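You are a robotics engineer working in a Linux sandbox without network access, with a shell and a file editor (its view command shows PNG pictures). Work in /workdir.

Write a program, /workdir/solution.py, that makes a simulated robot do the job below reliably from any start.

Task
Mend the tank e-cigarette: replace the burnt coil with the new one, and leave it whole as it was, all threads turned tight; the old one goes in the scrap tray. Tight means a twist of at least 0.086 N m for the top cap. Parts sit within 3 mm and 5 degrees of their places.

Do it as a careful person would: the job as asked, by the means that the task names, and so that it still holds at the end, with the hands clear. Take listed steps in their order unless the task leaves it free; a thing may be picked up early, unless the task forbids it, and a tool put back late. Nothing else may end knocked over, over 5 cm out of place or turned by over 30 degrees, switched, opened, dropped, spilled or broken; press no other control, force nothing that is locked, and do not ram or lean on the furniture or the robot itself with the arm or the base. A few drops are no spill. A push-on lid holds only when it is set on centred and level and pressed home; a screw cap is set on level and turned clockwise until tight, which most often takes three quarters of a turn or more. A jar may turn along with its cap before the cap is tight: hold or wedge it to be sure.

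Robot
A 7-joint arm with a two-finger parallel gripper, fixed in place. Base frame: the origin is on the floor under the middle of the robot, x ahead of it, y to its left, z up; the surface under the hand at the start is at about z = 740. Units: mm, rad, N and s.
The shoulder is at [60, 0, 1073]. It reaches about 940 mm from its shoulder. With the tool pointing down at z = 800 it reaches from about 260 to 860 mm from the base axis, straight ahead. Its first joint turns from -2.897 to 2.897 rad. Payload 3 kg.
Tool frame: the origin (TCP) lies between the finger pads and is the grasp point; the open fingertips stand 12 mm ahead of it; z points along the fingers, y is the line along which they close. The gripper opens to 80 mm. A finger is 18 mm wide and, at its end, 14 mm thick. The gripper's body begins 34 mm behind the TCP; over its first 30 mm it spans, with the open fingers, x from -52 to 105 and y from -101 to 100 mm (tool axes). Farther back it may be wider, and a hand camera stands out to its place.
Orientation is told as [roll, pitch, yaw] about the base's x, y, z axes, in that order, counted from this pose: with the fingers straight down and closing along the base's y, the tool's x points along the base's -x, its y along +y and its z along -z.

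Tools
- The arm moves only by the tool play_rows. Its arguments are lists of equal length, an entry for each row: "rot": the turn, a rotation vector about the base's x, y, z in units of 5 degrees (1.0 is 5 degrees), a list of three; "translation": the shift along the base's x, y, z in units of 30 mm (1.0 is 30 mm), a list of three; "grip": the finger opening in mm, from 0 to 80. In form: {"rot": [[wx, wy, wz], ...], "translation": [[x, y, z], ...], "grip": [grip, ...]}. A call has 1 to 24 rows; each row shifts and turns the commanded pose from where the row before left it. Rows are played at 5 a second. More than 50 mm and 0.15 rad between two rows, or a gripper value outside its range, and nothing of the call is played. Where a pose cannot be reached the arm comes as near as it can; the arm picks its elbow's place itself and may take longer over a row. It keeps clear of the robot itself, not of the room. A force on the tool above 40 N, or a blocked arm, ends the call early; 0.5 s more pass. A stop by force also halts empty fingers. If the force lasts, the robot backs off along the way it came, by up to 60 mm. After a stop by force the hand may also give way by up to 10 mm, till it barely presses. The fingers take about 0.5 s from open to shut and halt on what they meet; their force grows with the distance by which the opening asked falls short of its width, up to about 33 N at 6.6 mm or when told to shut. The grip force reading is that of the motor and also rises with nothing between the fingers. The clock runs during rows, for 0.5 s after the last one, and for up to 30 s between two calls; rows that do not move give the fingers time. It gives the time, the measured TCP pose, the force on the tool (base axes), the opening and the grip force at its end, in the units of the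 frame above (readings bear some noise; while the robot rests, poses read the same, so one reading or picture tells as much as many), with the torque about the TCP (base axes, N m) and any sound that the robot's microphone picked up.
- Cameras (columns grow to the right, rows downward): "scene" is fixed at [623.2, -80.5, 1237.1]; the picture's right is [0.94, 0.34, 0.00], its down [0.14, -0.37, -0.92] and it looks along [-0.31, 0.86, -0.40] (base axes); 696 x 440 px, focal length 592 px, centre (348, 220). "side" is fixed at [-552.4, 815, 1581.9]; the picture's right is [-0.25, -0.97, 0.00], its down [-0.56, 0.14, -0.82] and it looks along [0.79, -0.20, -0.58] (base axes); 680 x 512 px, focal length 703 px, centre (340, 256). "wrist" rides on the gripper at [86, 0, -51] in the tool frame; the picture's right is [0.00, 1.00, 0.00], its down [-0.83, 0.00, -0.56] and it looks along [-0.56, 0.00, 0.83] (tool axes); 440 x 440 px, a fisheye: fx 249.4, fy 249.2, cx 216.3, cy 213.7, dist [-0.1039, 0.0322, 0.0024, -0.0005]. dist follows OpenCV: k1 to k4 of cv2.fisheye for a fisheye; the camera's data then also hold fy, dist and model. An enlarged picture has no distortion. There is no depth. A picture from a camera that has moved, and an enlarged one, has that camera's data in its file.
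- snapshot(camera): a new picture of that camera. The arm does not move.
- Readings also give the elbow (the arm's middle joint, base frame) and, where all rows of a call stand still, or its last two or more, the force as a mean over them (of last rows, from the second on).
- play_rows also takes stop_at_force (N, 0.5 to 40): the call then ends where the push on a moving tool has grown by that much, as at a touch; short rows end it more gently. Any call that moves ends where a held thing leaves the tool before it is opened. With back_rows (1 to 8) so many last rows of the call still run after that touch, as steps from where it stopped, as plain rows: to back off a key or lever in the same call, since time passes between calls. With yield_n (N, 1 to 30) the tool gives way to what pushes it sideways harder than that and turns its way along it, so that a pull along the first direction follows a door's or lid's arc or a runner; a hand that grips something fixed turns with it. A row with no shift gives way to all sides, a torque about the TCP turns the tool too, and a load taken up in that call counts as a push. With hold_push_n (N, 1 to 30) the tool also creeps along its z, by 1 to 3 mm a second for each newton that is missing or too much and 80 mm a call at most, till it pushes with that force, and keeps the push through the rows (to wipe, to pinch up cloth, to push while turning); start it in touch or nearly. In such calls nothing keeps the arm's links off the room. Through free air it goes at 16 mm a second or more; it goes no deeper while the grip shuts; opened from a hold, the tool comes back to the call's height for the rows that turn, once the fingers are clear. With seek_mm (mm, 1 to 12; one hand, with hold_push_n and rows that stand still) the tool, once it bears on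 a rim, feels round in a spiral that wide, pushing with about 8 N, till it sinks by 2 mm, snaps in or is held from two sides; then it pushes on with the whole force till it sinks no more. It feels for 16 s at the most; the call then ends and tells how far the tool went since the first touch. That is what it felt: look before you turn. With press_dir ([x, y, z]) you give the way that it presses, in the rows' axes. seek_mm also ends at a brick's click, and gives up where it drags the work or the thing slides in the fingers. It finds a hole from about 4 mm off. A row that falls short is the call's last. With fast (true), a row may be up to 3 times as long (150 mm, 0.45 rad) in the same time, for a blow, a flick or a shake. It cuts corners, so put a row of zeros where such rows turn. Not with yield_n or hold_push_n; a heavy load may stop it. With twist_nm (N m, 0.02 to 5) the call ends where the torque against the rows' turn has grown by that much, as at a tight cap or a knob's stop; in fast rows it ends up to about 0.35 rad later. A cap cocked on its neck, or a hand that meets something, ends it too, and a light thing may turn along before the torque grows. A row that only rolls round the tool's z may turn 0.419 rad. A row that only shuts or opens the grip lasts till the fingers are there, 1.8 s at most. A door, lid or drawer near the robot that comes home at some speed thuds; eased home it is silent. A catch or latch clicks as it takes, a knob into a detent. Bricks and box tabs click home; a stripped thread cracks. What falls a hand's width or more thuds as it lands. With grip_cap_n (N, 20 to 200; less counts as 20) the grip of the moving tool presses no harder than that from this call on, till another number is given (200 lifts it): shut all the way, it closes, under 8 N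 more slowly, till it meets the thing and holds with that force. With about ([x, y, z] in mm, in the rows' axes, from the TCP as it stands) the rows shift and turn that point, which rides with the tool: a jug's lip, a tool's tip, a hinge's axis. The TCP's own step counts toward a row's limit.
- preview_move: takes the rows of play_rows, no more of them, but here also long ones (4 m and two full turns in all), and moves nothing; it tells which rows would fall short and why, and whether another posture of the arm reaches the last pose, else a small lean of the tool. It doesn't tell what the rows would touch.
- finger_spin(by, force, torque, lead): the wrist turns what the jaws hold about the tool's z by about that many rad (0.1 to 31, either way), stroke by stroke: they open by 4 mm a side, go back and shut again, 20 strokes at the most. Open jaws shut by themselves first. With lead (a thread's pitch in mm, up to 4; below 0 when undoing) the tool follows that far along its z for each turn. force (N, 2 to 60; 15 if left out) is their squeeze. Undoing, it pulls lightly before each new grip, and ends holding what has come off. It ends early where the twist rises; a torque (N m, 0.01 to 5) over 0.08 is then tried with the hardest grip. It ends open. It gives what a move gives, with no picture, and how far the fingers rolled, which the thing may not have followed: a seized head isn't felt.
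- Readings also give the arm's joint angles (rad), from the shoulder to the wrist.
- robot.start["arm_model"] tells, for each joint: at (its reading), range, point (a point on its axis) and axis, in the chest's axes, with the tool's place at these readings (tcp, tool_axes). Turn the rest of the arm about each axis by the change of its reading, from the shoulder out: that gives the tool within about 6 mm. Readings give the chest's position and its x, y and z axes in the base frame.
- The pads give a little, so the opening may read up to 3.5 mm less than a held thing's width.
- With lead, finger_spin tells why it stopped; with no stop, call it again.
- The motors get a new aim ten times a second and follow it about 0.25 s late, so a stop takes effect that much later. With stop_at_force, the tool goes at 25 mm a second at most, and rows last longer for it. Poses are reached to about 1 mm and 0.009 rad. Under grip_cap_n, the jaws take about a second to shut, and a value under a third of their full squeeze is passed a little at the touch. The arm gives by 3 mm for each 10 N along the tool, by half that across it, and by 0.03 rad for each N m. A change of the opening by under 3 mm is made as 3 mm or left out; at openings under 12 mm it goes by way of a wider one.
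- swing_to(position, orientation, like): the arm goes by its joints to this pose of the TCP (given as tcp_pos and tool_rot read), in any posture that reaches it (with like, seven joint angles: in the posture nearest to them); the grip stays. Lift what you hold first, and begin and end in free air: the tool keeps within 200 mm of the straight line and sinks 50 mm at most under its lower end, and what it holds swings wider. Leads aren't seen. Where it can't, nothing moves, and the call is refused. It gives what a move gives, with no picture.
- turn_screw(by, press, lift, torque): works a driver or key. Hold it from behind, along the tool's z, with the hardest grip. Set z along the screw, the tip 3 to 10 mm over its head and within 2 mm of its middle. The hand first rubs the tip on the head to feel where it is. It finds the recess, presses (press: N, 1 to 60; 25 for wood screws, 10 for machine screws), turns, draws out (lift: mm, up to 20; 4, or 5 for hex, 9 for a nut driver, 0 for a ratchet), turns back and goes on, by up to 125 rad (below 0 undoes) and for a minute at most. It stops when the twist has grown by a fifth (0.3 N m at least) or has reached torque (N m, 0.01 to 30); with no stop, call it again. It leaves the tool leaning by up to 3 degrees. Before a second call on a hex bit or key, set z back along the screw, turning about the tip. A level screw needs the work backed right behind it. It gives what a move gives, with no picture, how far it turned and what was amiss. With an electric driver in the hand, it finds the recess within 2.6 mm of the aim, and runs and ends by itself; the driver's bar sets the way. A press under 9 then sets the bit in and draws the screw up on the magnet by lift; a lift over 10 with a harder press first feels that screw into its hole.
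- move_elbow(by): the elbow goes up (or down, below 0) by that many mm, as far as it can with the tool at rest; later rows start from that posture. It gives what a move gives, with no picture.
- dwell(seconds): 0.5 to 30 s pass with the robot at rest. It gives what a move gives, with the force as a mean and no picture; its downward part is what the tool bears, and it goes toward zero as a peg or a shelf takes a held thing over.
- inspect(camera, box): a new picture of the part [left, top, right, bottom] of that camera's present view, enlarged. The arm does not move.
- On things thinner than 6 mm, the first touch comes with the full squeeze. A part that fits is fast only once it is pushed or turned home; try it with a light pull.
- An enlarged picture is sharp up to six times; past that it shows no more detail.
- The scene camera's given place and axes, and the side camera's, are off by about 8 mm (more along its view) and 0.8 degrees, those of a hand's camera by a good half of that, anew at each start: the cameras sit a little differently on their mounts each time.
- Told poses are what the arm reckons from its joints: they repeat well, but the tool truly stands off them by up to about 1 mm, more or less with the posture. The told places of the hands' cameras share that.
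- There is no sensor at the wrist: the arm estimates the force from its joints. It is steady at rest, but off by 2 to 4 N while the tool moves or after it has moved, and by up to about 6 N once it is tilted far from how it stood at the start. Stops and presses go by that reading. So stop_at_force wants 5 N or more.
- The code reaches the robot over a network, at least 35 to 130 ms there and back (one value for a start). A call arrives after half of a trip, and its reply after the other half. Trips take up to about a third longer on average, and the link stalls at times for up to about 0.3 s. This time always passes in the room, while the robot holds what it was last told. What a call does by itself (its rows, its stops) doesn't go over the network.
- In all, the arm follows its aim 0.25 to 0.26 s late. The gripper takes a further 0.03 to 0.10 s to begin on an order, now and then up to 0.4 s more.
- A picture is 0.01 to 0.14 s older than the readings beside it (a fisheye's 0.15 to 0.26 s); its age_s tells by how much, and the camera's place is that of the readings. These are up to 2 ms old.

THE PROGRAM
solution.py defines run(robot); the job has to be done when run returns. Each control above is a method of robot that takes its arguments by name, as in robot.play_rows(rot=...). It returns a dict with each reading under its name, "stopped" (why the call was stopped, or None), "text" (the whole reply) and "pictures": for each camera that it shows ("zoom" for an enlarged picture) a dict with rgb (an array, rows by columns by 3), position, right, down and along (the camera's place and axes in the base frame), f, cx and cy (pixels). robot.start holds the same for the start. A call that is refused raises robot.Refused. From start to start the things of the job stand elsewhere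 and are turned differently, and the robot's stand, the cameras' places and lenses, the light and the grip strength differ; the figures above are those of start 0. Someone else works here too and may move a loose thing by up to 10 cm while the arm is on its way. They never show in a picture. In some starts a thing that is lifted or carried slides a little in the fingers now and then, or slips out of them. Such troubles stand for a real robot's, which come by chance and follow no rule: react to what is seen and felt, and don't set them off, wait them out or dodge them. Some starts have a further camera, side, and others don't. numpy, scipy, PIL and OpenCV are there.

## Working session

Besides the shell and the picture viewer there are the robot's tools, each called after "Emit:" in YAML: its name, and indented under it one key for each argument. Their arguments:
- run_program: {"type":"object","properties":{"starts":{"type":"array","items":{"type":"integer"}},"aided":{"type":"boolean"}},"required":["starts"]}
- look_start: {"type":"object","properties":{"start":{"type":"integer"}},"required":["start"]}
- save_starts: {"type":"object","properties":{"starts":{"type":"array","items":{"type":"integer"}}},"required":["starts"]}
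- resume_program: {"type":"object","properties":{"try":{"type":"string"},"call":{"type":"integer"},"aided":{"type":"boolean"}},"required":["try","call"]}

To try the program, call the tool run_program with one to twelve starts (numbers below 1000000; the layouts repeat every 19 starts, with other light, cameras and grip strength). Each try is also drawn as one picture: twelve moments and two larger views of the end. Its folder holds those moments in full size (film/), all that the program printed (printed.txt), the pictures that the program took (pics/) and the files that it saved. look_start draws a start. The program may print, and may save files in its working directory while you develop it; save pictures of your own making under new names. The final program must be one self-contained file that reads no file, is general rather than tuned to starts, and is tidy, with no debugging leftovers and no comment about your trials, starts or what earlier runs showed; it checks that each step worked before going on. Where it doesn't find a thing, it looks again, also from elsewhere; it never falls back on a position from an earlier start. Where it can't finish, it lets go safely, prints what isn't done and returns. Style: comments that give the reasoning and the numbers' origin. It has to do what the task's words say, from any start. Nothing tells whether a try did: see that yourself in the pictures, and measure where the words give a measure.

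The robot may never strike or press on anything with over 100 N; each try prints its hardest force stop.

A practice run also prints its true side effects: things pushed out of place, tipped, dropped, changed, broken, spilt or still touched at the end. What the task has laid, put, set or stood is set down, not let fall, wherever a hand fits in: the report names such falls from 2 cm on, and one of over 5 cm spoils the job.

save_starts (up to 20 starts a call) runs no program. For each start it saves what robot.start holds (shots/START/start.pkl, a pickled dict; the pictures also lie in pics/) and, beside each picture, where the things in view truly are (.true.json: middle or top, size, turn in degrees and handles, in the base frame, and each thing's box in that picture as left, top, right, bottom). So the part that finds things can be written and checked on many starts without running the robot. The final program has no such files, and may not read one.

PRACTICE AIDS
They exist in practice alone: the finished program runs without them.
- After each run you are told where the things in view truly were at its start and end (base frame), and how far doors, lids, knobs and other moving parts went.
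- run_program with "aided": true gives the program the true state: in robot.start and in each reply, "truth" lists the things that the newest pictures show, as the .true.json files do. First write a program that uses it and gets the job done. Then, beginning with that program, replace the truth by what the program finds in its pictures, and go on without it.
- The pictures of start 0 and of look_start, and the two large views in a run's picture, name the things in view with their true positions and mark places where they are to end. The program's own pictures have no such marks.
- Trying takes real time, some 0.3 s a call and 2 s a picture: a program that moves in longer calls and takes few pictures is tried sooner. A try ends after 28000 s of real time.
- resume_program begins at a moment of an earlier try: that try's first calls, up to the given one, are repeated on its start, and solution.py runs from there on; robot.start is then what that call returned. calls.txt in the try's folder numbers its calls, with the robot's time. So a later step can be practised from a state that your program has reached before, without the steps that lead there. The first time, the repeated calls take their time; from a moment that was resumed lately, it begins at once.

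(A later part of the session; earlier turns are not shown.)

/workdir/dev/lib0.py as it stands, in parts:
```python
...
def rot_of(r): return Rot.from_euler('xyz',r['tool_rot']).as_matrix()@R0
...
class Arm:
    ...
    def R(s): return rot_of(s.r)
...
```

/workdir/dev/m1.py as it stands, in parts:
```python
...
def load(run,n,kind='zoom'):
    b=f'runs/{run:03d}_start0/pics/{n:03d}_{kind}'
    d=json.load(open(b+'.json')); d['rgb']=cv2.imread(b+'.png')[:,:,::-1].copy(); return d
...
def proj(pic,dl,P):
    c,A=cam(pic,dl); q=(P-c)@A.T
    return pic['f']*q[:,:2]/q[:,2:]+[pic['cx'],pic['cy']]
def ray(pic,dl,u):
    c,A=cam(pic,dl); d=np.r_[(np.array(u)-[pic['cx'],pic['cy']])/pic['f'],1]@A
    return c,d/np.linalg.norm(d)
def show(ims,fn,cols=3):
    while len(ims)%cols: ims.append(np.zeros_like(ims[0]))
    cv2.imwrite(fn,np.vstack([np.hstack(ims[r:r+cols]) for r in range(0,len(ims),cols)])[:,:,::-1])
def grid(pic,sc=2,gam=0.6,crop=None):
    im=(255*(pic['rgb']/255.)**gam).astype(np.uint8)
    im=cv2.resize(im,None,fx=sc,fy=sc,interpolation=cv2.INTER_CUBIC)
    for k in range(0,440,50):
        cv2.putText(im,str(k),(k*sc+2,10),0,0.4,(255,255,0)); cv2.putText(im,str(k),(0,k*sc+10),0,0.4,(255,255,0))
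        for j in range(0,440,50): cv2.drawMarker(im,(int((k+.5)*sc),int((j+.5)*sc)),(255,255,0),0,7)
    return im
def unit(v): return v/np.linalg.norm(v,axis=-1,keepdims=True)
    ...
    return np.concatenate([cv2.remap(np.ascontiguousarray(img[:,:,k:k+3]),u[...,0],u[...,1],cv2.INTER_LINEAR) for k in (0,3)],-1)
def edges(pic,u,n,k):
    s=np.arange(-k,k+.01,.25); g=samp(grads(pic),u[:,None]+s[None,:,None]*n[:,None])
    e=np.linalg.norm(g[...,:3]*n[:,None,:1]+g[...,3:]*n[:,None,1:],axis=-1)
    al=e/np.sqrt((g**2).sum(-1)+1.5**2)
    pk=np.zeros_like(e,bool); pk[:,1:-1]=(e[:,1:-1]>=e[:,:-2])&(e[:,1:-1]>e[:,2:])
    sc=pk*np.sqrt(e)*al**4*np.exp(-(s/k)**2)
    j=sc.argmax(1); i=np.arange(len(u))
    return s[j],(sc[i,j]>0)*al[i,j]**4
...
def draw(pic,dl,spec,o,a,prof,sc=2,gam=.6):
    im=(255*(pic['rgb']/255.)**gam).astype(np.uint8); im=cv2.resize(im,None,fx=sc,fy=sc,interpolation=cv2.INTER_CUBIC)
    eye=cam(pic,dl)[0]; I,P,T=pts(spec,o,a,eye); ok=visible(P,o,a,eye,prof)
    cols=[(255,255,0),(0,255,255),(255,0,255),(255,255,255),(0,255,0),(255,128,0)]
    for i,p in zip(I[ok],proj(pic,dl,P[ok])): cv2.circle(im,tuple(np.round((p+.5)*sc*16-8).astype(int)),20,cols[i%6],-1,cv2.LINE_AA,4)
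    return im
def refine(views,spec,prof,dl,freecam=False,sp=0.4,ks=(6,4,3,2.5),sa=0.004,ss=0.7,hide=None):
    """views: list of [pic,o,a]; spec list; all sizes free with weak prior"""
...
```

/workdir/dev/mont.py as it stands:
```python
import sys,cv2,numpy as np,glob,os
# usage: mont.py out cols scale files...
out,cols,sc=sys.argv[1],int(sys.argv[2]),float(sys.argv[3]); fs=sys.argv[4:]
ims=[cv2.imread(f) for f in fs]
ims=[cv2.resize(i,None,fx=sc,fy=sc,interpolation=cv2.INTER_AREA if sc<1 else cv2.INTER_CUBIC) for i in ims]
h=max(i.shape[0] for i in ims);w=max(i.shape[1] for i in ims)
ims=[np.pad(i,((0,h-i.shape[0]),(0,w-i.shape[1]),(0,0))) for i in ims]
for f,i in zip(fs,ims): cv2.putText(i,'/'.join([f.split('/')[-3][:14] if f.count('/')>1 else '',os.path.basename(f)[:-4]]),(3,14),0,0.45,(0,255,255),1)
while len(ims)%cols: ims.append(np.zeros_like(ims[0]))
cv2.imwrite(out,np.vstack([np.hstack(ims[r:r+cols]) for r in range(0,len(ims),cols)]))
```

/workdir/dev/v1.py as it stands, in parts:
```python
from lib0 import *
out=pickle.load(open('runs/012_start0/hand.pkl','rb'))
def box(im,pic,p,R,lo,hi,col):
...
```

View /workdir/dev/a.png

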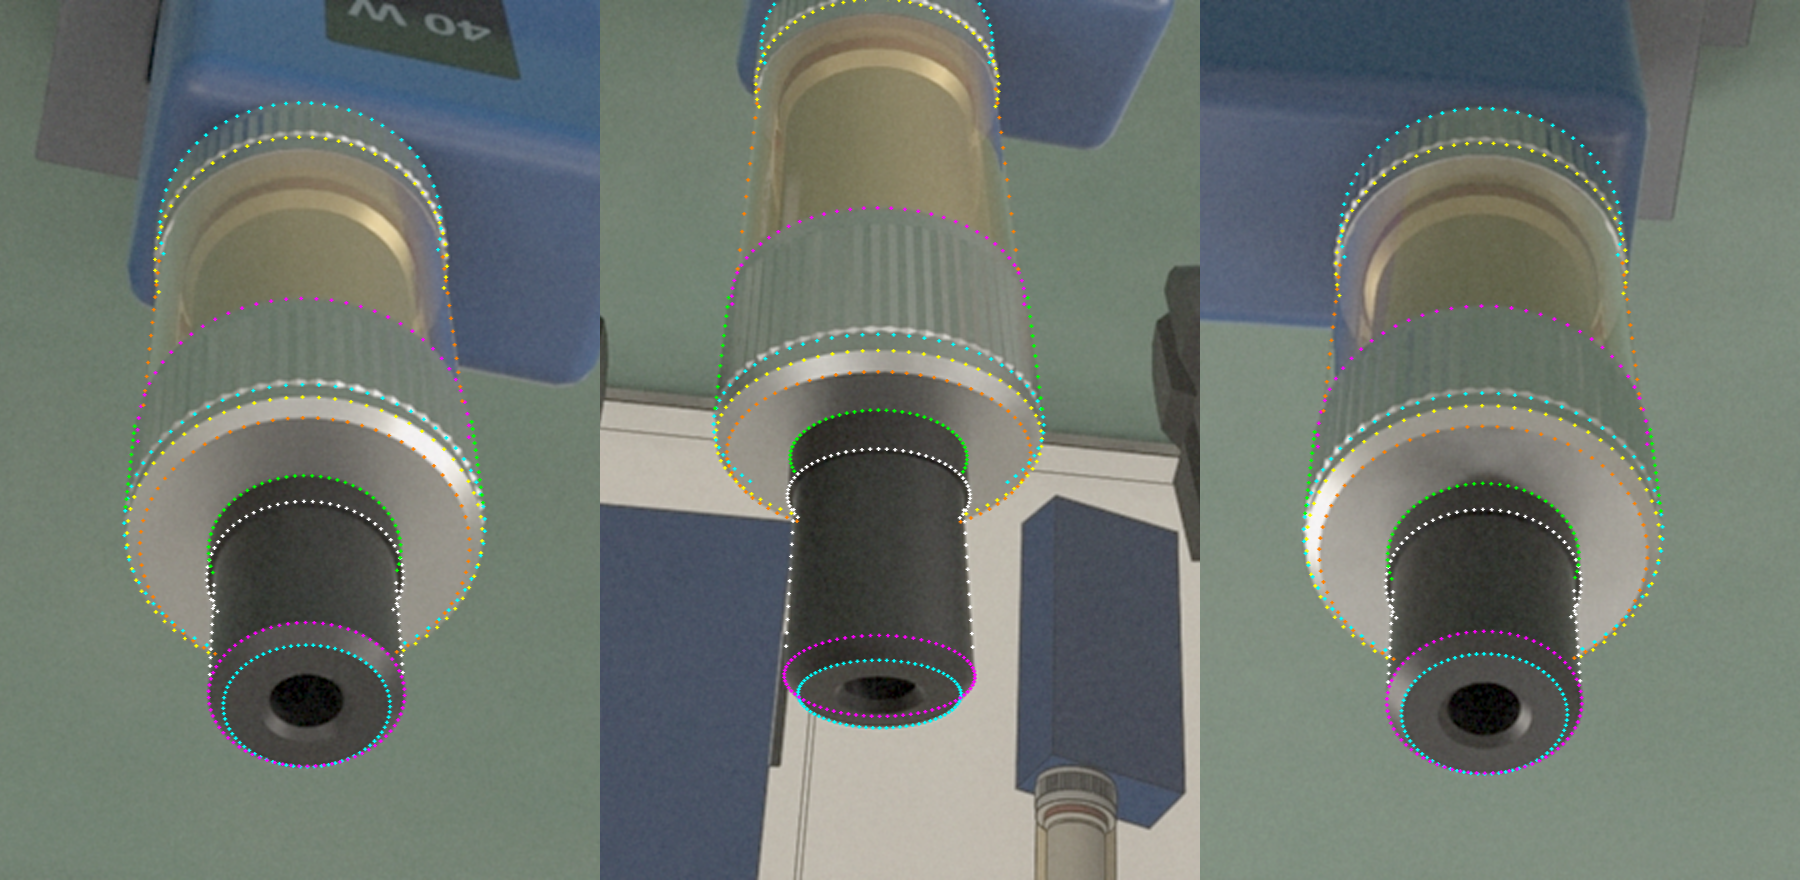

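```bash
cd /workdir; cat > dev/m3.py <<'EOF'
import sys; sys.path.insert(0,'dev')
from m1 import *
D=pickle.load(open('runs/019_start0/cal.pkl','rb')); x=np.load('dev/x1.npy'); dl=x[:6]
obs={'A':[(2,-1,(289,126)),(4,-1,(133.5,141.5)),(4,1,(352,142.5))],'B':[(2,-1,(377.5,127.5)),(4,-1,(195,142)),(4,1,(287.5,142.5))],
'C':[(2,-1,(245,270)),(4,-1,(118.5,242.5)),(4,1,(370,244))],'D':[(2,-1,(347.5,268.5)),(4,-1,(189,241.5))],'E':[(2,-1,(258.5,271.5)),(4,-1,(127,244)),(4,1,(360,245))],
'F':[(2,-1,(290,361.5)),(4,-1,(138.5,306)),(4,1,(348,307.5))],'G':[(2,-1,(370,359)),(4,1,(292,306.5))],
'H':[(2,-1,(176,271)),(4,-1,(69,243.5)),(4,1,(419,245))],'I':[(2,-1,(235,140)),(4,-1,(100,148)),(4,1,(386,150))]}
def P(i,s,c): d=D[i]; return d['p']+d['R']@[c[0],s*(d['o']/2+c[1]),c[2]]
for k,o in obs.items():
    s=least_squares(lambda c:np.concatenate([proj(D[i]['pic'],dl,P(i,sg,c)[None])[0]+.25-u for i,sg,u in o]),[9,5,0.]); print(k,s.x,s.fun)
EOF
python dev/m3.py
```

```text
A [ 0.73 10.39 13.83] [-0.19 -0.44 -3.89 -0.03 -4.15  0.61]
B [ 1.31  0.3  13.32] [-0.12 -0.67 -2.55  0.37 -2.73  0.56]
C [ 2.37  9.97 -3.47] [-0.26 -0.62 -5.28  0.05 -5.62  0.78]
D [ 5.49 -0.52 -4.98] [ 0.   -0.21 -0.    0.31]
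E [ 1.96  8.78 -3.4 ] [-0.23 -0.41 -4.59 -0.26 -4.9   0.81]
F [-16.92   9.04  -2.9 ] [-0.24 -0.98 -5.02  0.41 -5.36  0.94]
G [-25.06   2.     0.99] [-0.    0.08  0.   -0.11]
H [ 1.72 16.78 -3.27] [-0.24 -0.71 -4.87 -0.32 -5.18  1.28]
I [ 4.03 14.6   9.88] [-0.18 -2.66 -3.93  1.78 -4.18  1.96]
```

```bash
cd /workdir; cat >> dev/m3.py <<'EOF'
keys=list(obs)
def f(X):
    d=X[:6]; R=[(X[:3]-dl[:3])/[3,.1,.1],(X[3:6]-dl[3:])/.002]
    for j,k in enumerate(keys):
        c=X[6+3*j:9+3*j]
        for i,sg,u in obs[k]: R.append(proj(D[i]['pic'],d,P(i,sg,c)[None])[0]+.25-u)
    return np.concatenate(R)
s=least_squares(f,np.r_[dl,np.tile([9,5,0.],len(keys))]); print(s.x[:3],np.degrees(s.x[3:6])); print(dict(zip(keys,s.x[6:].reshape(-1,3).round(2).tolist()))); print(s.fun)
for d in D[:5]:
    A=np.array([d['pic']['right'],d['pic']['down'],d['pic']['along']]); print((d['pic']['position']-d['p'])@d['R'],(A@d['R']).round(4).tolist())
EOF
python dev/m3.py | tail -9
```

```text
{'A': [4.37, 9.67, 11.21], 'B': [4.79, 0.03, 10.8], 'C': [6.23, 9.21, -5.52], 'D': [5.51, 0.1, -4.94], 'E': [5.78, 8.09, -5.43], 'F': [-11.88, 8.27, -5.11], 'G': [-13.1, 0.33, -4.35], 'H': [5.56, 15.72, -5.29], 'I': [7.53, 13.71, 7.43]}
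[-0.19  0.    0.   -0.01 -0.56 -1.63 -0.02  0.06 -0.14  0.04 -0.16 -0.12  0.15 -0.34  1.17  0.32  1.38  0.17 -0.06 -0.01 -0.48  0.12 -0.56 -0.11  0.   -0.04
 -0.    0.05  0.02  0.16  0.16 -0.2   0.18 -0.03 -0.07 -0.46 -0.53  0.47 -0.62  0.18 -0.    0.43  0.   -0.6  -0.02  0.02 -0.14 -0.15 -0.17  0.12  0.01 -2.06
  0.04  1.9   0.05  1.03]
[ 85.39   0.6  -51.33] [[-0.0016, 1.0, 0.002], [-0.8266, -0.0002, -0.5628], [-0.5628, -0.0025, 0.8267]]
[ 85.39   0.6  -51.33] [[-0.0016, 1.0, 0.002], [-0.8266, -0.0002, -0.5628], [-0.5628, -0.0025, 0.8267]]
[ 85.31   0.65 -51.43] [[-0.0016, 1.0, 0.002], [-0.8266, -0.0002, -0.5627], [-0.5627, -0.0026, 0.8267]]
[ 85.31   0.65 -51.43] [[-0.0016, 1.0, 0.002], [-0.8266, -0.0002, -0.5628], [-0.5628, -0.0025, 0.8267]]
[ 85.31   0.65 -51.43] [[-0.0016, 1.0, 0.002], [-0.8266, -0.0002, -0.5628], [-0.5628, -0.0025, 0.8267]]
```

```bash
cd /workdir; cat > dev/m4.py <<'EOF'
import sys; sys.path.insert(0,'dev')
from m1 import *
D=pickle.load(open('runs/019_start0/cal.pkl','rb')); x=np.load('dev/x1.npy'); dl=x[:6]
V=[(d['p'],d['R'],d['o'],d['pic']) for d in D[:5]]+[v for v in pickle.load(open('runs/012_start0/hand.pkl','rb'))[4:] if v[3].get('model')!='fisheye']+[(d['p'],d['R'],d['o'],d['pic']) for d in D[6:13:2]]
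def lines(g):
    x1,y1,z2,y3,z3,x4,x6,y6=g
    return [((x1,y1,-3),(x1,y1,9)),((x1,1.5,z2),(x1,8.5,z2)),((4,y3,z3),(-10,y3,z3)),((x4,2,z3),(x4,7,z3)),((x6,y6,-3),(x6,y6,6))]
def PP(v,g):
    p,R,o,pic=v; P=[];T=[];I=[]
    for s in (-1,1):
        for i,(a,b) in enumerate(lines(g)):
            L=np.linspace(a,b,12); L[:,1]=s*(L[:,1]+o/2); P.append(p+L@R.T); T.append(np.tile(unit(R@(L[-1]-L[0])),(12,1))); I+=[i]*12
    return np.concatenate(P),np.concatenate(T),np.array(I)
X=np.r_[-0.19,dl[1:],5.5,9.4,10.8,8.2,-5.3,-12,5.5,14.2]
for k in (14,8,5,3,2,2):
    obs=[]
    for v in V:
        P,T,I=PP(v,X[6:]); u=proj(v[3],X,P); t=unit(proj(v[3],X,P+.1*T)-u); n=np.c_[t[:,1],-t[:,0]]
        s,w=edges(v[3],u,n,k); w*=((u>8)&(u<432)).all(1); obs.append((u+s[:,None]*n,n,w,I))
    def f(X): return np.r_[np.concatenate([((proj(v[3],X,PP(v,X[6:])[0])-e)*n).sum(1)*np.sqrt(w) for v,(e,n,w,I) in zip(V,obs)]),(X[1:3]-dl[1:3])/.01,(X[3]-dl[3])/1e-4]
    sol=least_squares(f,X,loss='cauchy',f_scale=k/5,x_scale='jac'); X=sol.x
    print(X[:3],np.degrees(X[3:6]),X[6:])
r=sol.fun[:-3].reshape(len(V),10,12); w=np.array([o[2] for o in obs]).reshape(len(V),10,12)
print(np.where(w.mean(2)>.2,np.median(r,2),np.nan)); print([v[2] for v in V])
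ims=[]
for v in (V[0],V[2],V[4]):
    im=grid(v[3],1)
    for p in proj(v[3],X,PP(v,X[6:])[0]): cv2.circle(im,tuple(np.round(p).astype(int)),1,(255,0,0),-1)
    ims.append(im)
show(ims,'dev/a.png',3); np.save('dev/x2.npy',X)
EOF
python dev/m4.py
```

```text
[-0.71 -1.77  1.87] [0.28 0.54 0.1 ] [ 4.91  9.38 11.48  7.71 -5.74 -9.83  5.08 14.27]
[-0.73 -1.77  1.87] [0.28 0.61 0.07] [ 5.58  9.15 11.    7.53 -5.96 -8.86  5.65 14.12]
[-0.69 -1.77  1.87] [0.28 0.62 0.04] [ 5.58  9.15 11.01  7.51 -5.95 -8.78  5.78 14.08]
[-0.65 -1.77  1.87] [ 0.28  0.62 -0.01] [ 5.52  9.17 11.1   7.52 -5.92 -8.71  5.71 14.1 ]
[-0.56 -1.77  1.87] [ 0.28  0.64 -0.06] [ 5.52  9.18 11.11  7.52 -5.9  -8.7   5.68 14.1 ]
[-0.56 -1.77  1.87] [ 0.28  0.63 -0.08] [ 5.53  9.19 11.11  7.53 -5.88 -8.74  5.66 14.1 ]
[[  nan  0.34 -0.09   nan   nan   nan   nan   nan   nan   nan]
 [  nan   nan   nan   nan   nan   nan   nan -1.47   nan   nan]
 [ 0.08   nan  0.02   nan -0.31   nan   nan   nan   nan   nan]
 [  nan   nan   nan   nan   nan   nan   nan   nan   nan   nan]
 [ 0.55   nan  0.38   nan  0.36   nan   nan   nan   nan  0.  ]
 [ 0.06  0.55   nan  0.21  0.15   nan   nan   nan   nan   nan]
 [  nan   nan   nan   nan   nan   nan -0.81  0.    0.     nan]
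 [-0.44 -0.48   nan -0.84   nan   nan   nan   nan   nan   nan]
 [  nan   nan   nan   nan   nan   nan -0.37   nan -0.35   nan]
 [  nan -0.42  0.07 -0.28   nan -0.02 -0.42  0.17  0.07   nan]
 [  nan -0.3   0.   -0.21   nan -0.01 -0.54 -0.05  0.31  0.06]
 [  nan -0.05 -0.75   nan   nan   nan   nan   nan   nan   nan]
 [ 1.17 -1.22   nan -0.26   nan   nan  1.33   nan  1.34   nan]
 [  nan -0.48  1.26  0.52   nan   nan  0.59   nan  0.21   nan]
 [  nan   nan -0.95   nan   nan   nan   nan   nan   nan   nan]]
[79.9, 79.9, 40.0, 40.0, 14.0, 79.9, 79.9, 40.0, 40.0, 0.0, 0.0, 50.0, 50.0, 50.0, 50.0]
```

View /workdir/dev/a.png

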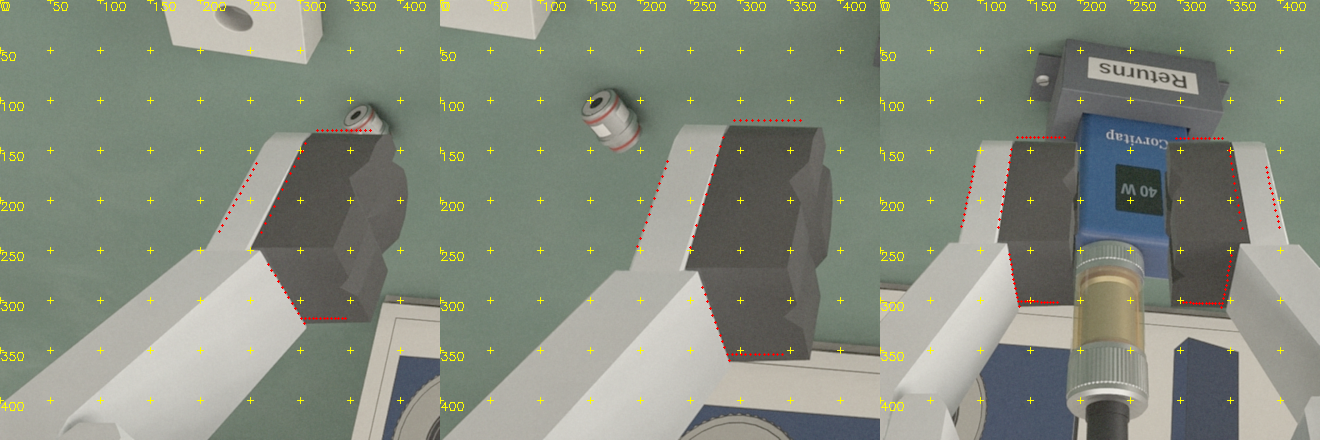

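```bash
cd /workdir; cat > dev/m5.py <<'EOF'
import sys; sys.path.insert(0,'dev')
from m1 import *
from lib0 import rot_of
D=pickle.load(open('runs/019_start0/cal.pkl','rb'))
st=pickle.load(open('shots/0/start.pkl','rb'))
V=[(np.array(st['tcp_pos']),rot_of(st),80,st['pictures']['wrist'])]+[(d['p'],d['R'],d['o'],d['pic']) for d in D[4:]]+[v for v in pickle.load(open('runs/012_start0/hand.pkl','rb'))[4:]]
A0=None
for p,R,o,pic in V:
    A=np.array([pic['right'],pic['down'],pic['along']]); u,_,v=np.linalg.svd(A); A=u@v
    if A0 is None: A0=A@R
    print(p,(pic['position']-p)@R,'in cam',A@(pic['position']-p),1000*Rot.from_matrix((A@R)@A0.T).as_rotvec())
for n in range(8):
    st=pickle.load(open(f'shots/{n}/start.pkl','rb')); pic=st['pictures']['wrist']; A=np.array([pic['right'],pic['down'],pic['along']])
    print(n,A@(pic['position']-np.array(st['tcp_pos'])),(A@rot_of(st)).round(4).tolist())
EOF
python dev/m5.py
```

```text
[ 337.7  295.4 1106.9] [ 86.406   1.227 -51.427] in cam [  1.161 -42.486 -91.136] [0. 0. 0.]
[340.1 440.2 899.6] [ 85.308   0.654 -51.428] in cam [  0.413 -41.577 -90.52 ] [ 0.017  1.511 -0.907]
[424.3 566.2 929.5] [ 86.768   0.757 -51.325] in cam [  0.757 -42.814 -91.269] [ 0.318 -0.666  0.104]
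[424.9 566.  871.3] [ 86.917   0.337 -50.626] in cam [  0.085 -43.349 -90.766] [ 0.124  1.024 -2.174]
[424.2 566.  929.6] [ 85.034   0.827 -51.128] in cam [  0.45  -41.549 -90.106] [-0.295  2.38  -2.325]
[424.3 565.7 870.6] [ 85.498   0.938 -51.227] in cam [  0.759 -41.87  -90.451] [-0.225  0.766 -1.059]
[424.7 565.7 929. ] [ 85.475  -0.56  -51.245] in cam [ -0.749 -42.002 -90.374] [-2.034  0.238 -2.425]
[425.1 565.9 870.6] [ 85.144  -0.258 -50.86 ] in cam [ -0.329 -41.833 -89.923] [-0.791 -1.189 -2.707]
[424.8 565.6 929.2] [ 87.217  -0.598 -51.201] in cam [ -0.888 -43.283 -91.403] [-0.02   0.162 -4.827]
[424.2 566.2 870.6] [ 86.41   -0.826 -50.402] in cam [ -0.77  -42.985 -90.33 ] [ 0.905 -2.001 -1.392]
[555.2 520.2 899.3] [ 85.446   0.393 -51.057] in cam [  0.24  -41.955 -90.265] [-0.595  1.118  0.322]
[555.2 520.2 898.2] [ 85.458  -0.748 -51.745] in cam [ -0.779 -41.695 -90.787] [-1.874 -0.771 -0.809]
[555.4 519.7 898.9] [ 87.185  -0.772 -51.337] in cam [ -0.799 -43.246 -91.468] [-0.737 -2.025 -3.375]
[ 380.7  400.4 1001.2] [ 85.438   0.93  -50.926] in cam [  0.767 -42.009 -90.159] [-0.456  1.021 -0.122]
[ 380.7  400.4 1001.2] [ 85.438   0.93  -50.826] in cam [  0.763 -42.073 -90.073] [-0.542  1.101 -0.055]
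[ 380.7  400.4 1001.2] [ 85.438   0.93  -50.826] in cam [  0.766 -42.08  -90.069] [-0.615  1.068 -0.055]
[ 380.7  400.4 1001.1] [ 85.438   0.93  -50.926] in cam [  0.766 -42.014 -90.156] [-0.515  1.063 -0.055]
[ 380.7  400.4 1001.1] [ 85.438   0.93  -50.926] in cam [  0.763 -42.017 -90.155] [-0.542  1.101 -0.055]
[ 380.7  400.4 1001.1] [ 85.438   0.93  -50.926] in cam [  0.763 -42.017 -90.155] [-0.542  1.101 -0.055]
[ 380.7  400.4 1001.1] [ 85.438   0.93  -50.926] in cam [  0.766 -42.014 -90.156] [-0.515  1.063 -0.055]
[ 380.7  400.4 1001.1] [ 85.438   0.93  -50.926] in cam [  0.763 -42.017 -90.155] [-0.542  1.101 -0.055]
[ 380.7  400.4 1001.1] [ 85.438   0.93  -50.926] in cam [  0.766 -42.014 -90.156] [-0.515  1.063 -0.055]
0 [  1.165 -42.488 -91.14 ] [[-0.0, 1.0, 0.0012], [-0.8267, 0.0007, -0.5628], [-0.5628, -0.0011, 0.8267]]
1 [  0.637 -41.74  -90.164] [[0.0008, 1.0, 0.0006], [-0.8271, 0.001, -0.5622], [-0.5622, 0.0, 0.8271]]
2 [ -0.351 -41.46  -90.058] [[-0.0016, 1.0, 0.0003], [-0.8272, -0.0011, -0.5619], [-0.5619, -0.0013, 0.8272]]
3 [  0.609 -42.743 -90.822] [[0.0004, 1.0, -0.0015], [-0.826, -0.0005, -0.5637], [-0.5637, 0.0014, 0.826]]
4 [  0.46  -41.785 -90.39 ] [[0.0004, 1.0, -0.0005], [-0.8267, 0.0001, -0.5628], [-0.5628, 0.0006, 0.8267]]
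5 [  1.035 -42.473 -90.604] [[0.0008, 1.0, -0.0013], [-0.8266, -0.0001, -0.5627], [-0.5627, 0.0015, 0.8266]]
6 [ -1.076 -42.485 -90.716] [[-0.0007, 1.0, -0.0017], [-0.8274, -0.0015, -0.5616], [-0.5616, 0.0011, 0.8274]]
7 [ -0.604 -43.089 -91.042] [[0.0001, 1.0, -0.0018], [-0.8272, -0.0009, -0.5619], [-0.5619, 0.0015, 0.8272]]
```

```bash
cd /workdir; cat >> dev/m1.py <<'EOF'
MA=np.array([[0,1,0],[-0.8269,0,-0.5624],[-0.5624,0,0.8269]]); MA=unit(MA); MC=np.array([86,0,-51.])
def remount(pic,p,R):
    A=MA@R.T; pic.update(position=p+R@MC,right=A[0],down=A[1],along=A[2]); return pic
def caldata():
    D=pickle.load(open('runs/019_start0/cal.pkl','rb'))
    for d in D: remount(d['pic'],d['p'],d['R'])
    return D
EOF
cat > dev/m2.py <<'EOF'
import sys; sys.path.insert(0,'dev')
from m1 import *
D=caldata(); x=np.load('dev/x1.npy')
spec=[('r',5.37,51.67),('r',6.35,50.66),('r',6.86,38.9),('r',6.84,36),('r',11.73,36),('r',12.72,34.9),('r',12.77,22.3),('w',6.33,40,49),('w',13,23,33),('w',12.5,-2,20),('r',12.9,-3.45),('r',12.8,-10.2)]
prof=[(-10,12.4),(22,12.4),(22.01,12.8),(33.7,12.8),(36,11),(36.01,6.8),(39,6.8),(39.01,6.3),(50,6.3),(51.3,5.1)]
Z=np.array([0,0,1.])
V=[[d['pic'],np.array([424.2,565.7,837]),Z] for d in D[5:13]]
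d,poses,sp=refine(V,spec,prof,x[:6],True,sp=0.15,sa=0.002,ks=(8,5,3,2.5,2.5))
np.save('dev/x1b.npy',np.r_[d,np.mean([p[0] for p in poses],0)]); print(np.mean([p[0] for p in poses],0))
EOF
python dev/m2.py
sed -i "s#D=pickle.load(open('runs/019_start0/cal.pkl','rb')); x=np.load('dev/x1.npy')#D=caldata(); x=np.load('dev/x1b.npy')#" dev/m3.py dev/m4.py; python dev/m3.py | head -14
```

```text
r [ 5.37 51.64] n 576 good 0.67
r [ 6.35 50.62] n 524 good 0.59
r [ 6.86 38.89] n 376 good 0.75
r [ 6.83 35.94] n 344 good 0.76
r [11.72 35.94] n 472 good 0.76
r [12.71 34.9 ] n 472 good 0.70
r [12.74 22.25] n 296 good 0.70
w [ 6.33 40.   49.  ] n 192 good 0.84
w [13. 23. 33.] n 192 good 0.74
w [12.5 -2.  20. ] n 192 good 0.58
r [12.91 -3.3 ] n 278 good 0.72
r [ 12.79 -10.08] n 221 good 0.66
cam [-1.34 -1.86  1.78] [0.31 0.3  0.42]
[[-0.48  0.32 -0.35 -0.13  0.16  0.  ]
 [ 0.54  0.28  0.18  0.03  0.14  0.  ]
 [-0.84  0.36  0.34 -0.02  0.04 -0.  ]
 [ 0.27 -0.05 -0.18  0.01  0.04  0.  ]
 [-0.26 -0.04 -0.33  0.12  0.15  0.  ]
 [ 0.58  0.27 -0.05  0.2  -0.06  0.  ]
 [-0.6  -0.12  0.37  0.13  0.13  0.  ]
 [-0.28  0.35  0.03 -0.1  -0.04 -0.  ]]
[424.07 565.87 837.  ]
A [ 4.64  9.76 11.91] [-0.1  -0.72 -0.58  0.   -0.74  1.01]
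B [ 5.07  0.07 11.53] [ 0.14 -0.87  0.71  0.45  0.89  0.8 ]
C [ 6.44  9.31 -4.87] [-0.2  -0.86 -1.13  0.09 -1.43  1.11]
D [ 6.19  0.02 -4.55] [ 0.   -0.3  -0.    0.42]
E [ 5.95  8.19 -4.75] [-0.09 -0.64 -0.53 -0.22 -0.68  1.12]
F [-12.47   8.46  -4.14] [-0.32 -1.16 -1.82  0.45 -2.29  1.16]
G [-16.42   0.89  -2.15] [ 0.   -0.03 -0.    0.04]
H [ 5.65 15.89 -4.59] [-0.15 -0.99 -0.88 -0.31 -1.12  1.7 ]
I [ 7.82 13.82  8.1 ] [-0.04 -2.97 -0.38  1.78 -0.48  2.43]
[-1.38 -1.86  1.78] [0.31 0.23 0.18]
{'A': [4.96, 9.71, 11.74], 'B': [5.4, 0.06, 11.33], 'C': [7.01, 9.22, -5.12], 'D': [6.22, 0.14, -4.49], 'E': [6.54, 8.1, -5.0], 'F': [-11.42, 8.32, -4.55], 'G': [-13.1, 0.43, -3.6], 'H': [6.22, 15.77, -4.81], 'I': [8.14, 13.76, 7.95]}
[-0.01  0.   -0.   -0.   -0.6  -2.15 -0.04 -0.07 -0.22  0.06 -0.27  0.04  0.21 -0.43  1.1   0.36  1.39  0.27 -0.06 -0.07 -0.31  0.15 -0.4  -0.06  0.   -0.07
 -0.    0.1   0.05  0.11  0.29 -0.17  0.37  0.02 -0.14 -0.47 -0.75  0.5  -0.95  0.16 -0.    0.42  0.   -0.59 -0.02 -0.03 -0.09 -0.13 -0.12  0.17  0.01 -2.19
  0.02  1.91  0.03  1.21]
```

```bash
cd /workdir; cat > dev/m4.py <<'EOF'
import sys; sys.path.insert(0,'dev')
from m1 import *
D=caldata(); x=np.load('dev/x1b.npy'); dl=x[:6]
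H=[v for v in pickle.load(open('runs/012_start0/hand.pkl','rb'))[4:] if v[3].get('model')!='fisheye']
V=[(d['p'],d['R'],d['o'],d['pic']) for d in D[:5]]+[(p,R,o,remount(pic,p,R)) for p,R,o,pic in H]+[(d['p'],d['R'],d['o'],d['pic']) for d in D[6:13:2]]
# corners A B C E F G H I
G0=np.array([[4.96,9.71,11.74],[5.4,0.06,11.33],[7.0,9.22,-5.12],[6.54,8.1,-5.0],[-11.42,8.32,-4.55],[-11.4,0.43,-4.55],[6.5,14.2,-4.8],[5.5,14.2,9]])
LN=[(2,0),(0,1),(3,4),(4,5),(6,7)]
def PP(v,g):
    p,R,o,pic=v; P=[];T=[];g=g.reshape(-1,3)
    for s in (-1,1):
        for i,(a,b) in enumerate(LN):
            L=g[a]+np.linspace(.15,.85,12)[:,None]*(g[b]-g[a]); L[:,1]=s*(L[:,1]+o/2); P.append(p+L@R.T); T.append(np.tile(unit(R@(L[-1]-L[0])),(12,1)))
    return np.concatenate(P),np.concatenate(T)
X=np.r_[-1.38,dl[1:4],np.radians([.23,.18]),G0.ravel()]
for k in (10,10,7,5,3,3,3):
    obs=[]
    for v in V:
        P,T=PP(v,X[6:]); u=proj(v[3],X,P); t=unit(proj(v[3],X,P+.1*T)-u); n=np.c_[t[:,1],-t[:,0]]
        s,w=edges(v[3],u,n,k); w*=((u>8)&(u<432)).all(1); obs.append((u+s[:,None]*n,n,w))
    def f(X): return np.r_[np.concatenate([((proj(v[3],X,PP(v,X[6:])[0])-e)*n).sum(1)*np.sqrt(w) for v,(e,n,w) in zip(V,obs)]),(X[1:3]-dl[1:3])/.01,(X[3]-dl[3])/1e-4,(X[6:]-G0.ravel())/3]
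    sol=least_squares(f,X,loss='soft_l1',f_scale=k/5,x_scale='jac',max_nfev=15); X=sol.x
print(X[:3],np.degrees(X[3:6]));print(X[6:].reshape(-1,3))
r=sol.fun[:len(V)*120].reshape(len(V),10,12); w=np.array([o[2] for o in obs]).reshape(len(V),10,12)
print(np.where(w.mean(2)>.2,np.median(r,2),np.nan)); print([v[2] for v in V])
ims=[]
for v in (V[0],V[2],V[4]):
    im=grid(v[3],1)
    for p in proj(v[3],X,PP(v,X[6:])[0]): cv2.circle(im,tuple(np.round(p).astype(int)),1,(255,0,0),-1)
    ims.append(im)
show(ims,'dev/a.png',3); np.save('dev/x2.npy',X)
EOF
python dev/m4.py
```

```text
[-1.   -1.86  1.78] [0.31 0.38 0.03]
[[ 8.99  8.14  8.97]
 [ 5.44  0.62 11.37]
 [ 9.08  8.08 -5.12]
 [ 6.55  8.   -5.25]
 [-9.87  7.99 -5.27]
 [-9.28  4.16 -5.48]
 [ 6.92 14.32 -4.83]
 [ 6.84 14.24  9.15]]
[[ 0.41  0.17 -0.05 -0.26 -0.26   nan   nan   nan   nan   nan]
 [  nan   nan   nan   nan   nan -0.24  0.79 -0.15  0.   -0.02]
 [  nan  0.23  0.02 -0.14 -0.1    nan   nan   nan   nan   nan]
 [  nan   nan   nan   nan   nan   nan  0.39 -0.   -0.54 -0.38]
 [  nan  0.6   0.03 -0.5  -0.35   nan -0.27  0.18  0.25  0.26]
 [ 0.44  0.05 -0.06  0.04 -0.01   nan   nan   nan   nan   nan]
 [  nan   nan   nan   nan   nan -0.24 -0.14 -0.19 -0.05 -0.01]
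 [  nan  0.33 -0.09 -0.01  0.91   nan   nan   nan   nan   nan]
 [  nan   nan   nan   nan   nan   nan  0.36 -0.31   nan  0.02]
 [ 0.43  0.29 -0.07   nan   nan  0.07  0.57   nan   nan   nan]
 [ 0.55  0.52  0.84   nan   nan  0.18  0.7   0.02   nan   nan]
 [-2.53  0.22  0.13 -0.01   nan   nan  0.     nan   nan   nan]
 [-2.15  0.1  -0.12 -0.14   nan   nan  0.17   nan   nan   nan]
 [-2.04  0.22 -0.12  0.09   nan   nan  0.17   nan   nan   nan]
 [-2.01  0.1   0.   -0.38   nan   nan  0.16   nan   nan   nan]]
[79.9, 79.9, 40.0, 40.0, 14.0, 79.9, 79.9, 40.0, 40.0, 0.0, 0.0, 50.0, 50.0, 50.0, 50.0]
```

View /workdir/dev/a.png

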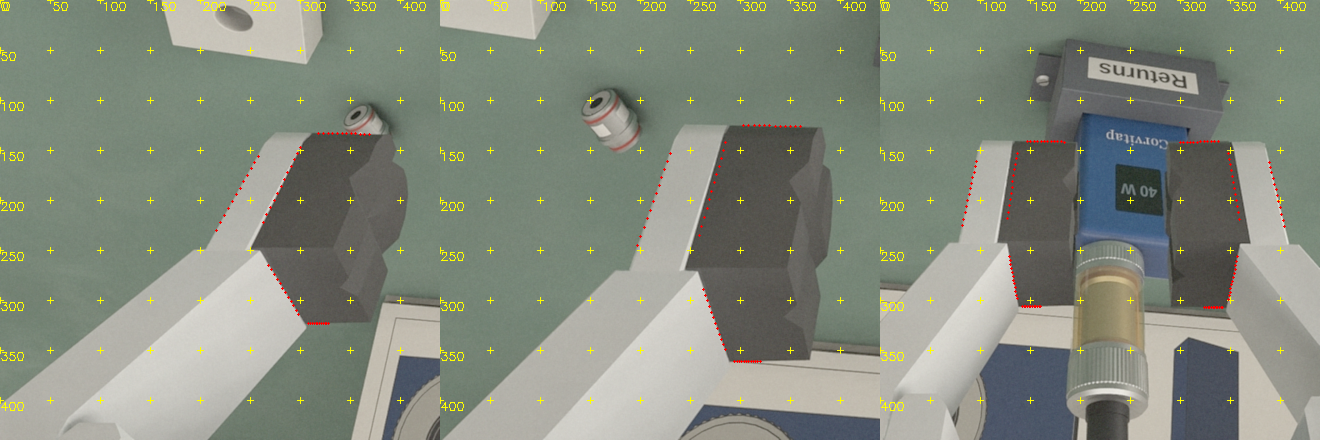

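```bash
cd /workdir; python - <<'EOF'
s=open('dev/m4.py').read()
s=s.replace("G0=np.array([[4.96,9.71,11.74],[5.4,0.06,11.33],[7.0,9.22,-5.12],[6.54,8.1,-5.0],[-11.42,8.32,-4.55],[-11.4,0.43,-4.55],[6.5,14.2,-4.8],[5.5,14.2,9]])",
"G0=np.array([[7,9.3,10.3],[7,0.06,10.3],[7.0,9.3,-5.3],[6.54,8.,-5.26],[-9.6,8.,-5.26],[-9.6,0.43,-5.26],[6.9,14.28,-4.8],[6.9,14.28,9]])")
s=s.replace("X=np.r_[-1.38,dl[1:4],np.radians([.23,.18]),G0.ravel()]","X=np.r_[-1.0,dl[1:4],np.radians([.38,.03]),G0.ravel()]")
s=s.replace("for k in (10,10,7,5,3,3,3)","for k in (6,6,5,4,3,3,3)").replace("(X[6:]-G0.ravel())/3]","(X[6:]-G0.ravel())/1.]")
s=s.replace("s,w=edges(v[3],u,n,k);","s,w=edges(v[3],u,n,k,1.);")
open('dev/m4.py','w').write(s)
s=open('dev/m1.py').read()
s=s.replace("def edges(pic,u,n,k):","def edges(pic,u,n,k,pw=.5):").replace("sc=pk*np.sqrt(e)*","sc=pk*e**pw*")
open('dev/m1.py','w').write(s)
EOF
python dev/m4.py
```

```text
[-0.97 -1.86  1.78] [0.31 0.4  0.02]
[[  6.9    9.39  10.52]
 [  6.95   0.06  10.27]
 [  7.03   9.33  -5.3 ]
 [  6.54   8.04  -5.22]
 [-10.     8.    -5.25]
 [ -9.06   0.48  -5.5 ]
 [  6.92  14.31  -4.8 ]
 [  6.8   14.26   9.  ]]
[[ 0.25  0.12  0.   -0.25 -0.48   nan   nan   nan   nan   nan]
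 [  nan   nan   nan   nan   nan  0.    0.96  0.01 -0.01 -0.02]
 [ 0.25  0.25  0.02 -0.38 -0.26   nan   nan   nan   nan   nan]
 [  nan   nan   nan   nan   nan  0.37  0.49  0.24 -0.   -0.4 ]
 [ 0.25  0.38  0.01 -0.5  -0.46  0.25 -0.24  0.49  0.    0.22]
 [ 0.25  0.    0.03 -0.25 -0.23   nan   nan   nan   nan   nan]
 [  nan   nan   nan   nan   nan  0.24 -0.13 -0.02 -0.   -0.26]
 [ 0.5   0.25  0.25 -0.13  0.75   nan   nan   nan   nan   nan]
 [  nan   nan   nan   nan   nan  0.25  0.24 -0.03 -0.24 -0.04]
 [  nan  0.38  0.    0.24   nan   nan  0.61 -0.04 -0.24   nan]
 [  nan  0.5   0.62  0.49   nan   nan  0.74  0.07 -0.59   nan]
 [-0.37  0.25  0.01 -0.5    nan   nan -0.     nan  0.     nan]
 [ 0.    0.   -0.12 -0.34   nan   nan  0.24   nan  0.13   nan]
 [ 0.    0.25 -0.12 -0.38   nan   nan -0.     nan -0.     nan]
 [ 0.38  0.13  0.01 -0.25   nan   nan  0.24   nan -0.     nan]]
[79.9, 79.9, 40.0, 40.0, 14.0, 79.9, 79.9, 40.0, 40.0, 0.0, 0.0, 50.0, 50.0, 50.0, 50.0]
```

```bash
cd /workdir; cat >> dev/m1.py <<'EOF'
def toolof(pic):
    A=np.array([pic['right'],pic['down'],pic['along']]); u,_,v=np.linalg.svd(A); A=u@v
    R=A.T@MA; return np.array(pic['position'])-R@MC,R
EOF
cat > dev/m6.py <<'EOF'
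import sys; sys.path.insert(0,'dev')
from m1 import *
D=caldata(); X=np.load('dev/x2.npy'); dl=X[:6]
d=D[2]
for u,ax,val in (((344,316.5),2,-5.3),((350,181),0,6.95),((370,359),2,-5.3),((347.5,268.5),2,-5.3),((380.5,296),2,-5.3)):
    c,r=ray(d['pic'],dl,np.array(u)-.25); c=(c-d['p'])@d['R']; r=r@d['R']; print(c+r*(val-c[ax])/r[ax])
spec=[('r',5.37,51.67),('r',6.35,50.66),('r',6.86,38.9),('r',6.84,36),('r',11.73,36),('r',12.72,34.9),('r',12.77,22.3),('w',6.33,40,49),('w',13,23,33),('w',8.8,2,20),('r',8.8,1)]
prof=[(0.5,8.8),(22,8.8),(22.01,12.8),(33.7,12.8),(36,11),(36.01,6.8),(39,6.8),(39.01,6.3),(50,6.3),(51.3,5.1)]
V=[]
for run,n in ((5,40),(5,47),(5,50)):
    pic=load(run,n); p,R=toolof(pic); V.append([pic,p+R@[-.5,0,34],-R[:,2]])
d,poses,sp=refine(V,spec,prof,dl,False,sp=2,sa=0.02,ks=(12,8,5,3,2.5,2.5),ss=.5)
for v,(o,a) in zip(V,poses):
    p,R=toolof(v[0]); print((o+28*a-p)@R,a@R,o)
show([draw(V[i][0],d,sp,*poses[i],prof)[:,200:800] for i in range(3)],'dev/a.png',3)
EOF
python dev/m6.py
```

```text
[ -0.8  -21.21  -5.3 ]
[  6.95 -21.38   3.94]
[ -9.21 -19.72  -5.3 ]
[  7.72 -19.75  -5.3 ]
[  2.99 -17.3   -5.3 ]
r [ 5.37 51.67] n 0 good nan
r [ 6.35 50.66] n 0 good nan
r [ 6.33 39.1 ] n 129 good 0.24
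r [ 6.79 36.47] n 123 good 0.92
r [11.53 36.49] n 171 good 0.11
r [12.34 34.96] n 177 good 0.12
r [12.83 21.71] n 117 good 0.44
w [ 6.27 40.   49.  ] n 60 good 1.00
w [12.61 23.   33.  ] n 72 good 0.39
w [ 9.08  2.   20.  ] n 54 good 0.72
r [9.11 0.37] n 129 good 0.81
cam [-0.97 -1.86  1.78] [0.31 0.4  0.02]
[[-0.75  1.12  0.04  0.17  0.09  0.  ]
 [-0.82  1.1   0.09  0.08  0.15  0.  ]
 [-0.8   1.04  0.07 -0.01  0.34  0.  ]]
[ 0.76 -0.04  5.96] [-0. -0. -1.] [423.35 567.8  884.03]
[ 0.79 -0.05  5.91] [-0.  0. -1.] [322.95 468.01 742.53]
[0.73 0.03 5.93] [-0.    0.01 -1.  ] [322.96 467.96 742.51]
numpy/_core/fromnumeric.py:3860: RuntimeWarning: Mean of empty slice.
  return _methods._mean(a, axis=axis, dtype=dtype,
numpy/_core/_methods.py:144: RuntimeWarning: invalid value encountered in scalar divide
  ret = ret.dtype.type(ret / rcount)
```

View /workdir/dev/a.png

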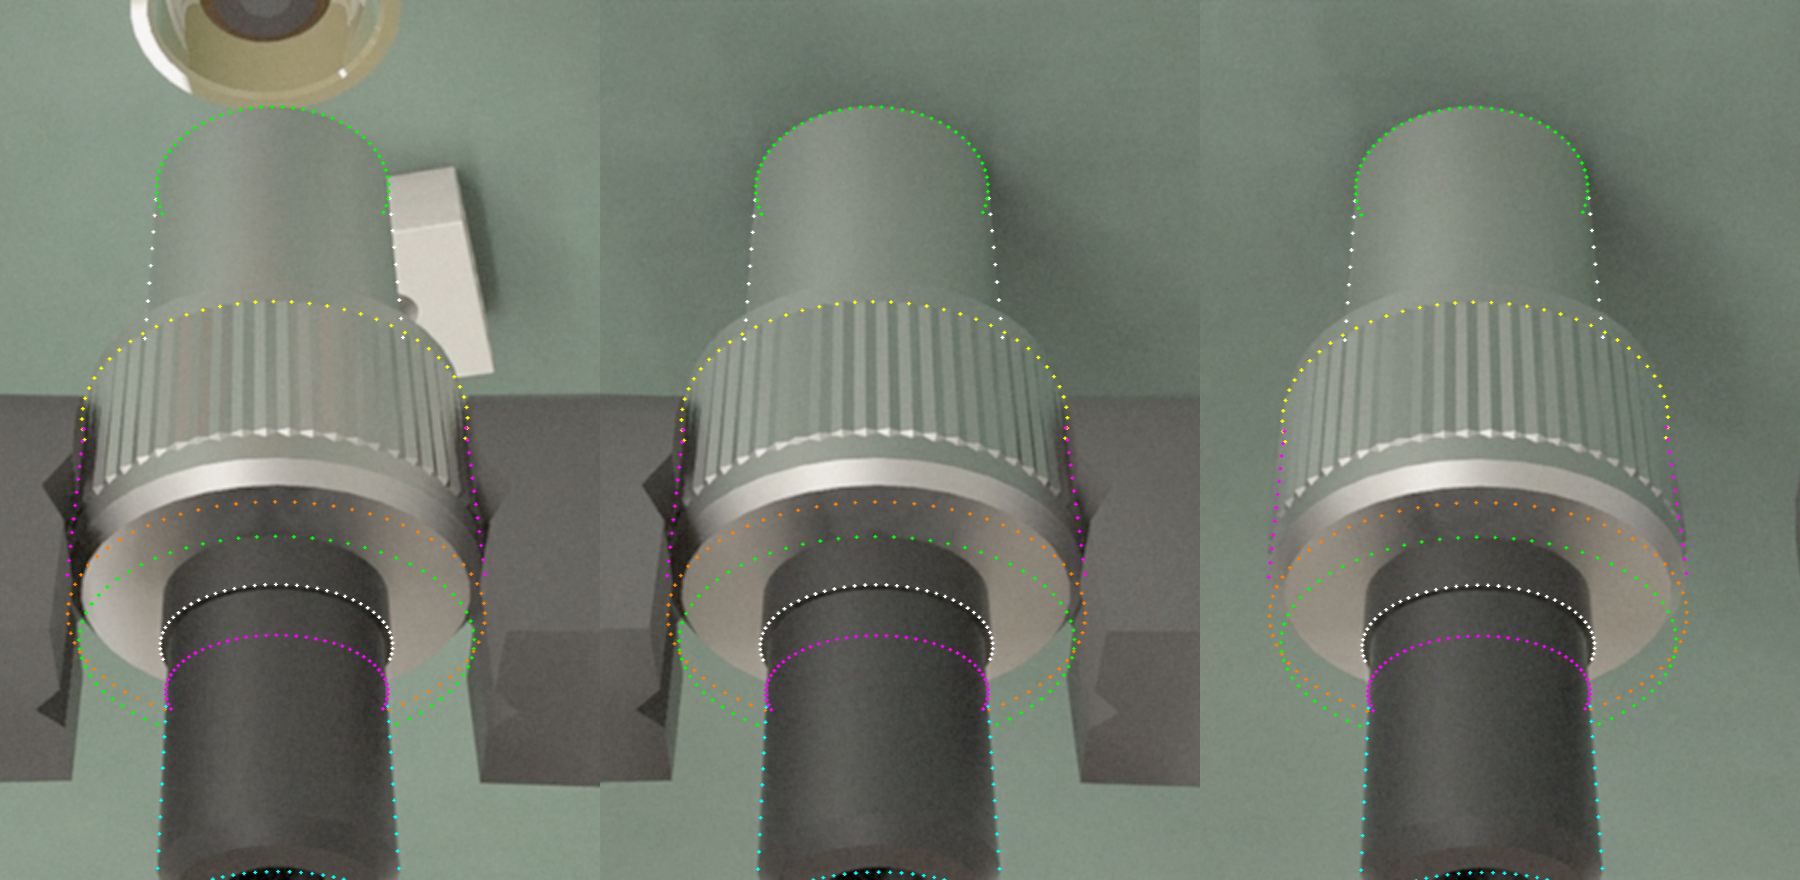

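```bash
cd /workdir; python dev/mont.py dev/a.png 5 0.5 $(for n in 1 4 5 7 8 9 10 13 14 15 18 21 25 30 36; do echo shots/$n/pics/000_scene.png; done); python dev/mont.py dev/b.png 5 0.7 $(for n in 1 4 5 8 9 10 14 18 25 30; do echo shots/$n/pics/000_wrist.png; done)
```

```text
(no output)
```

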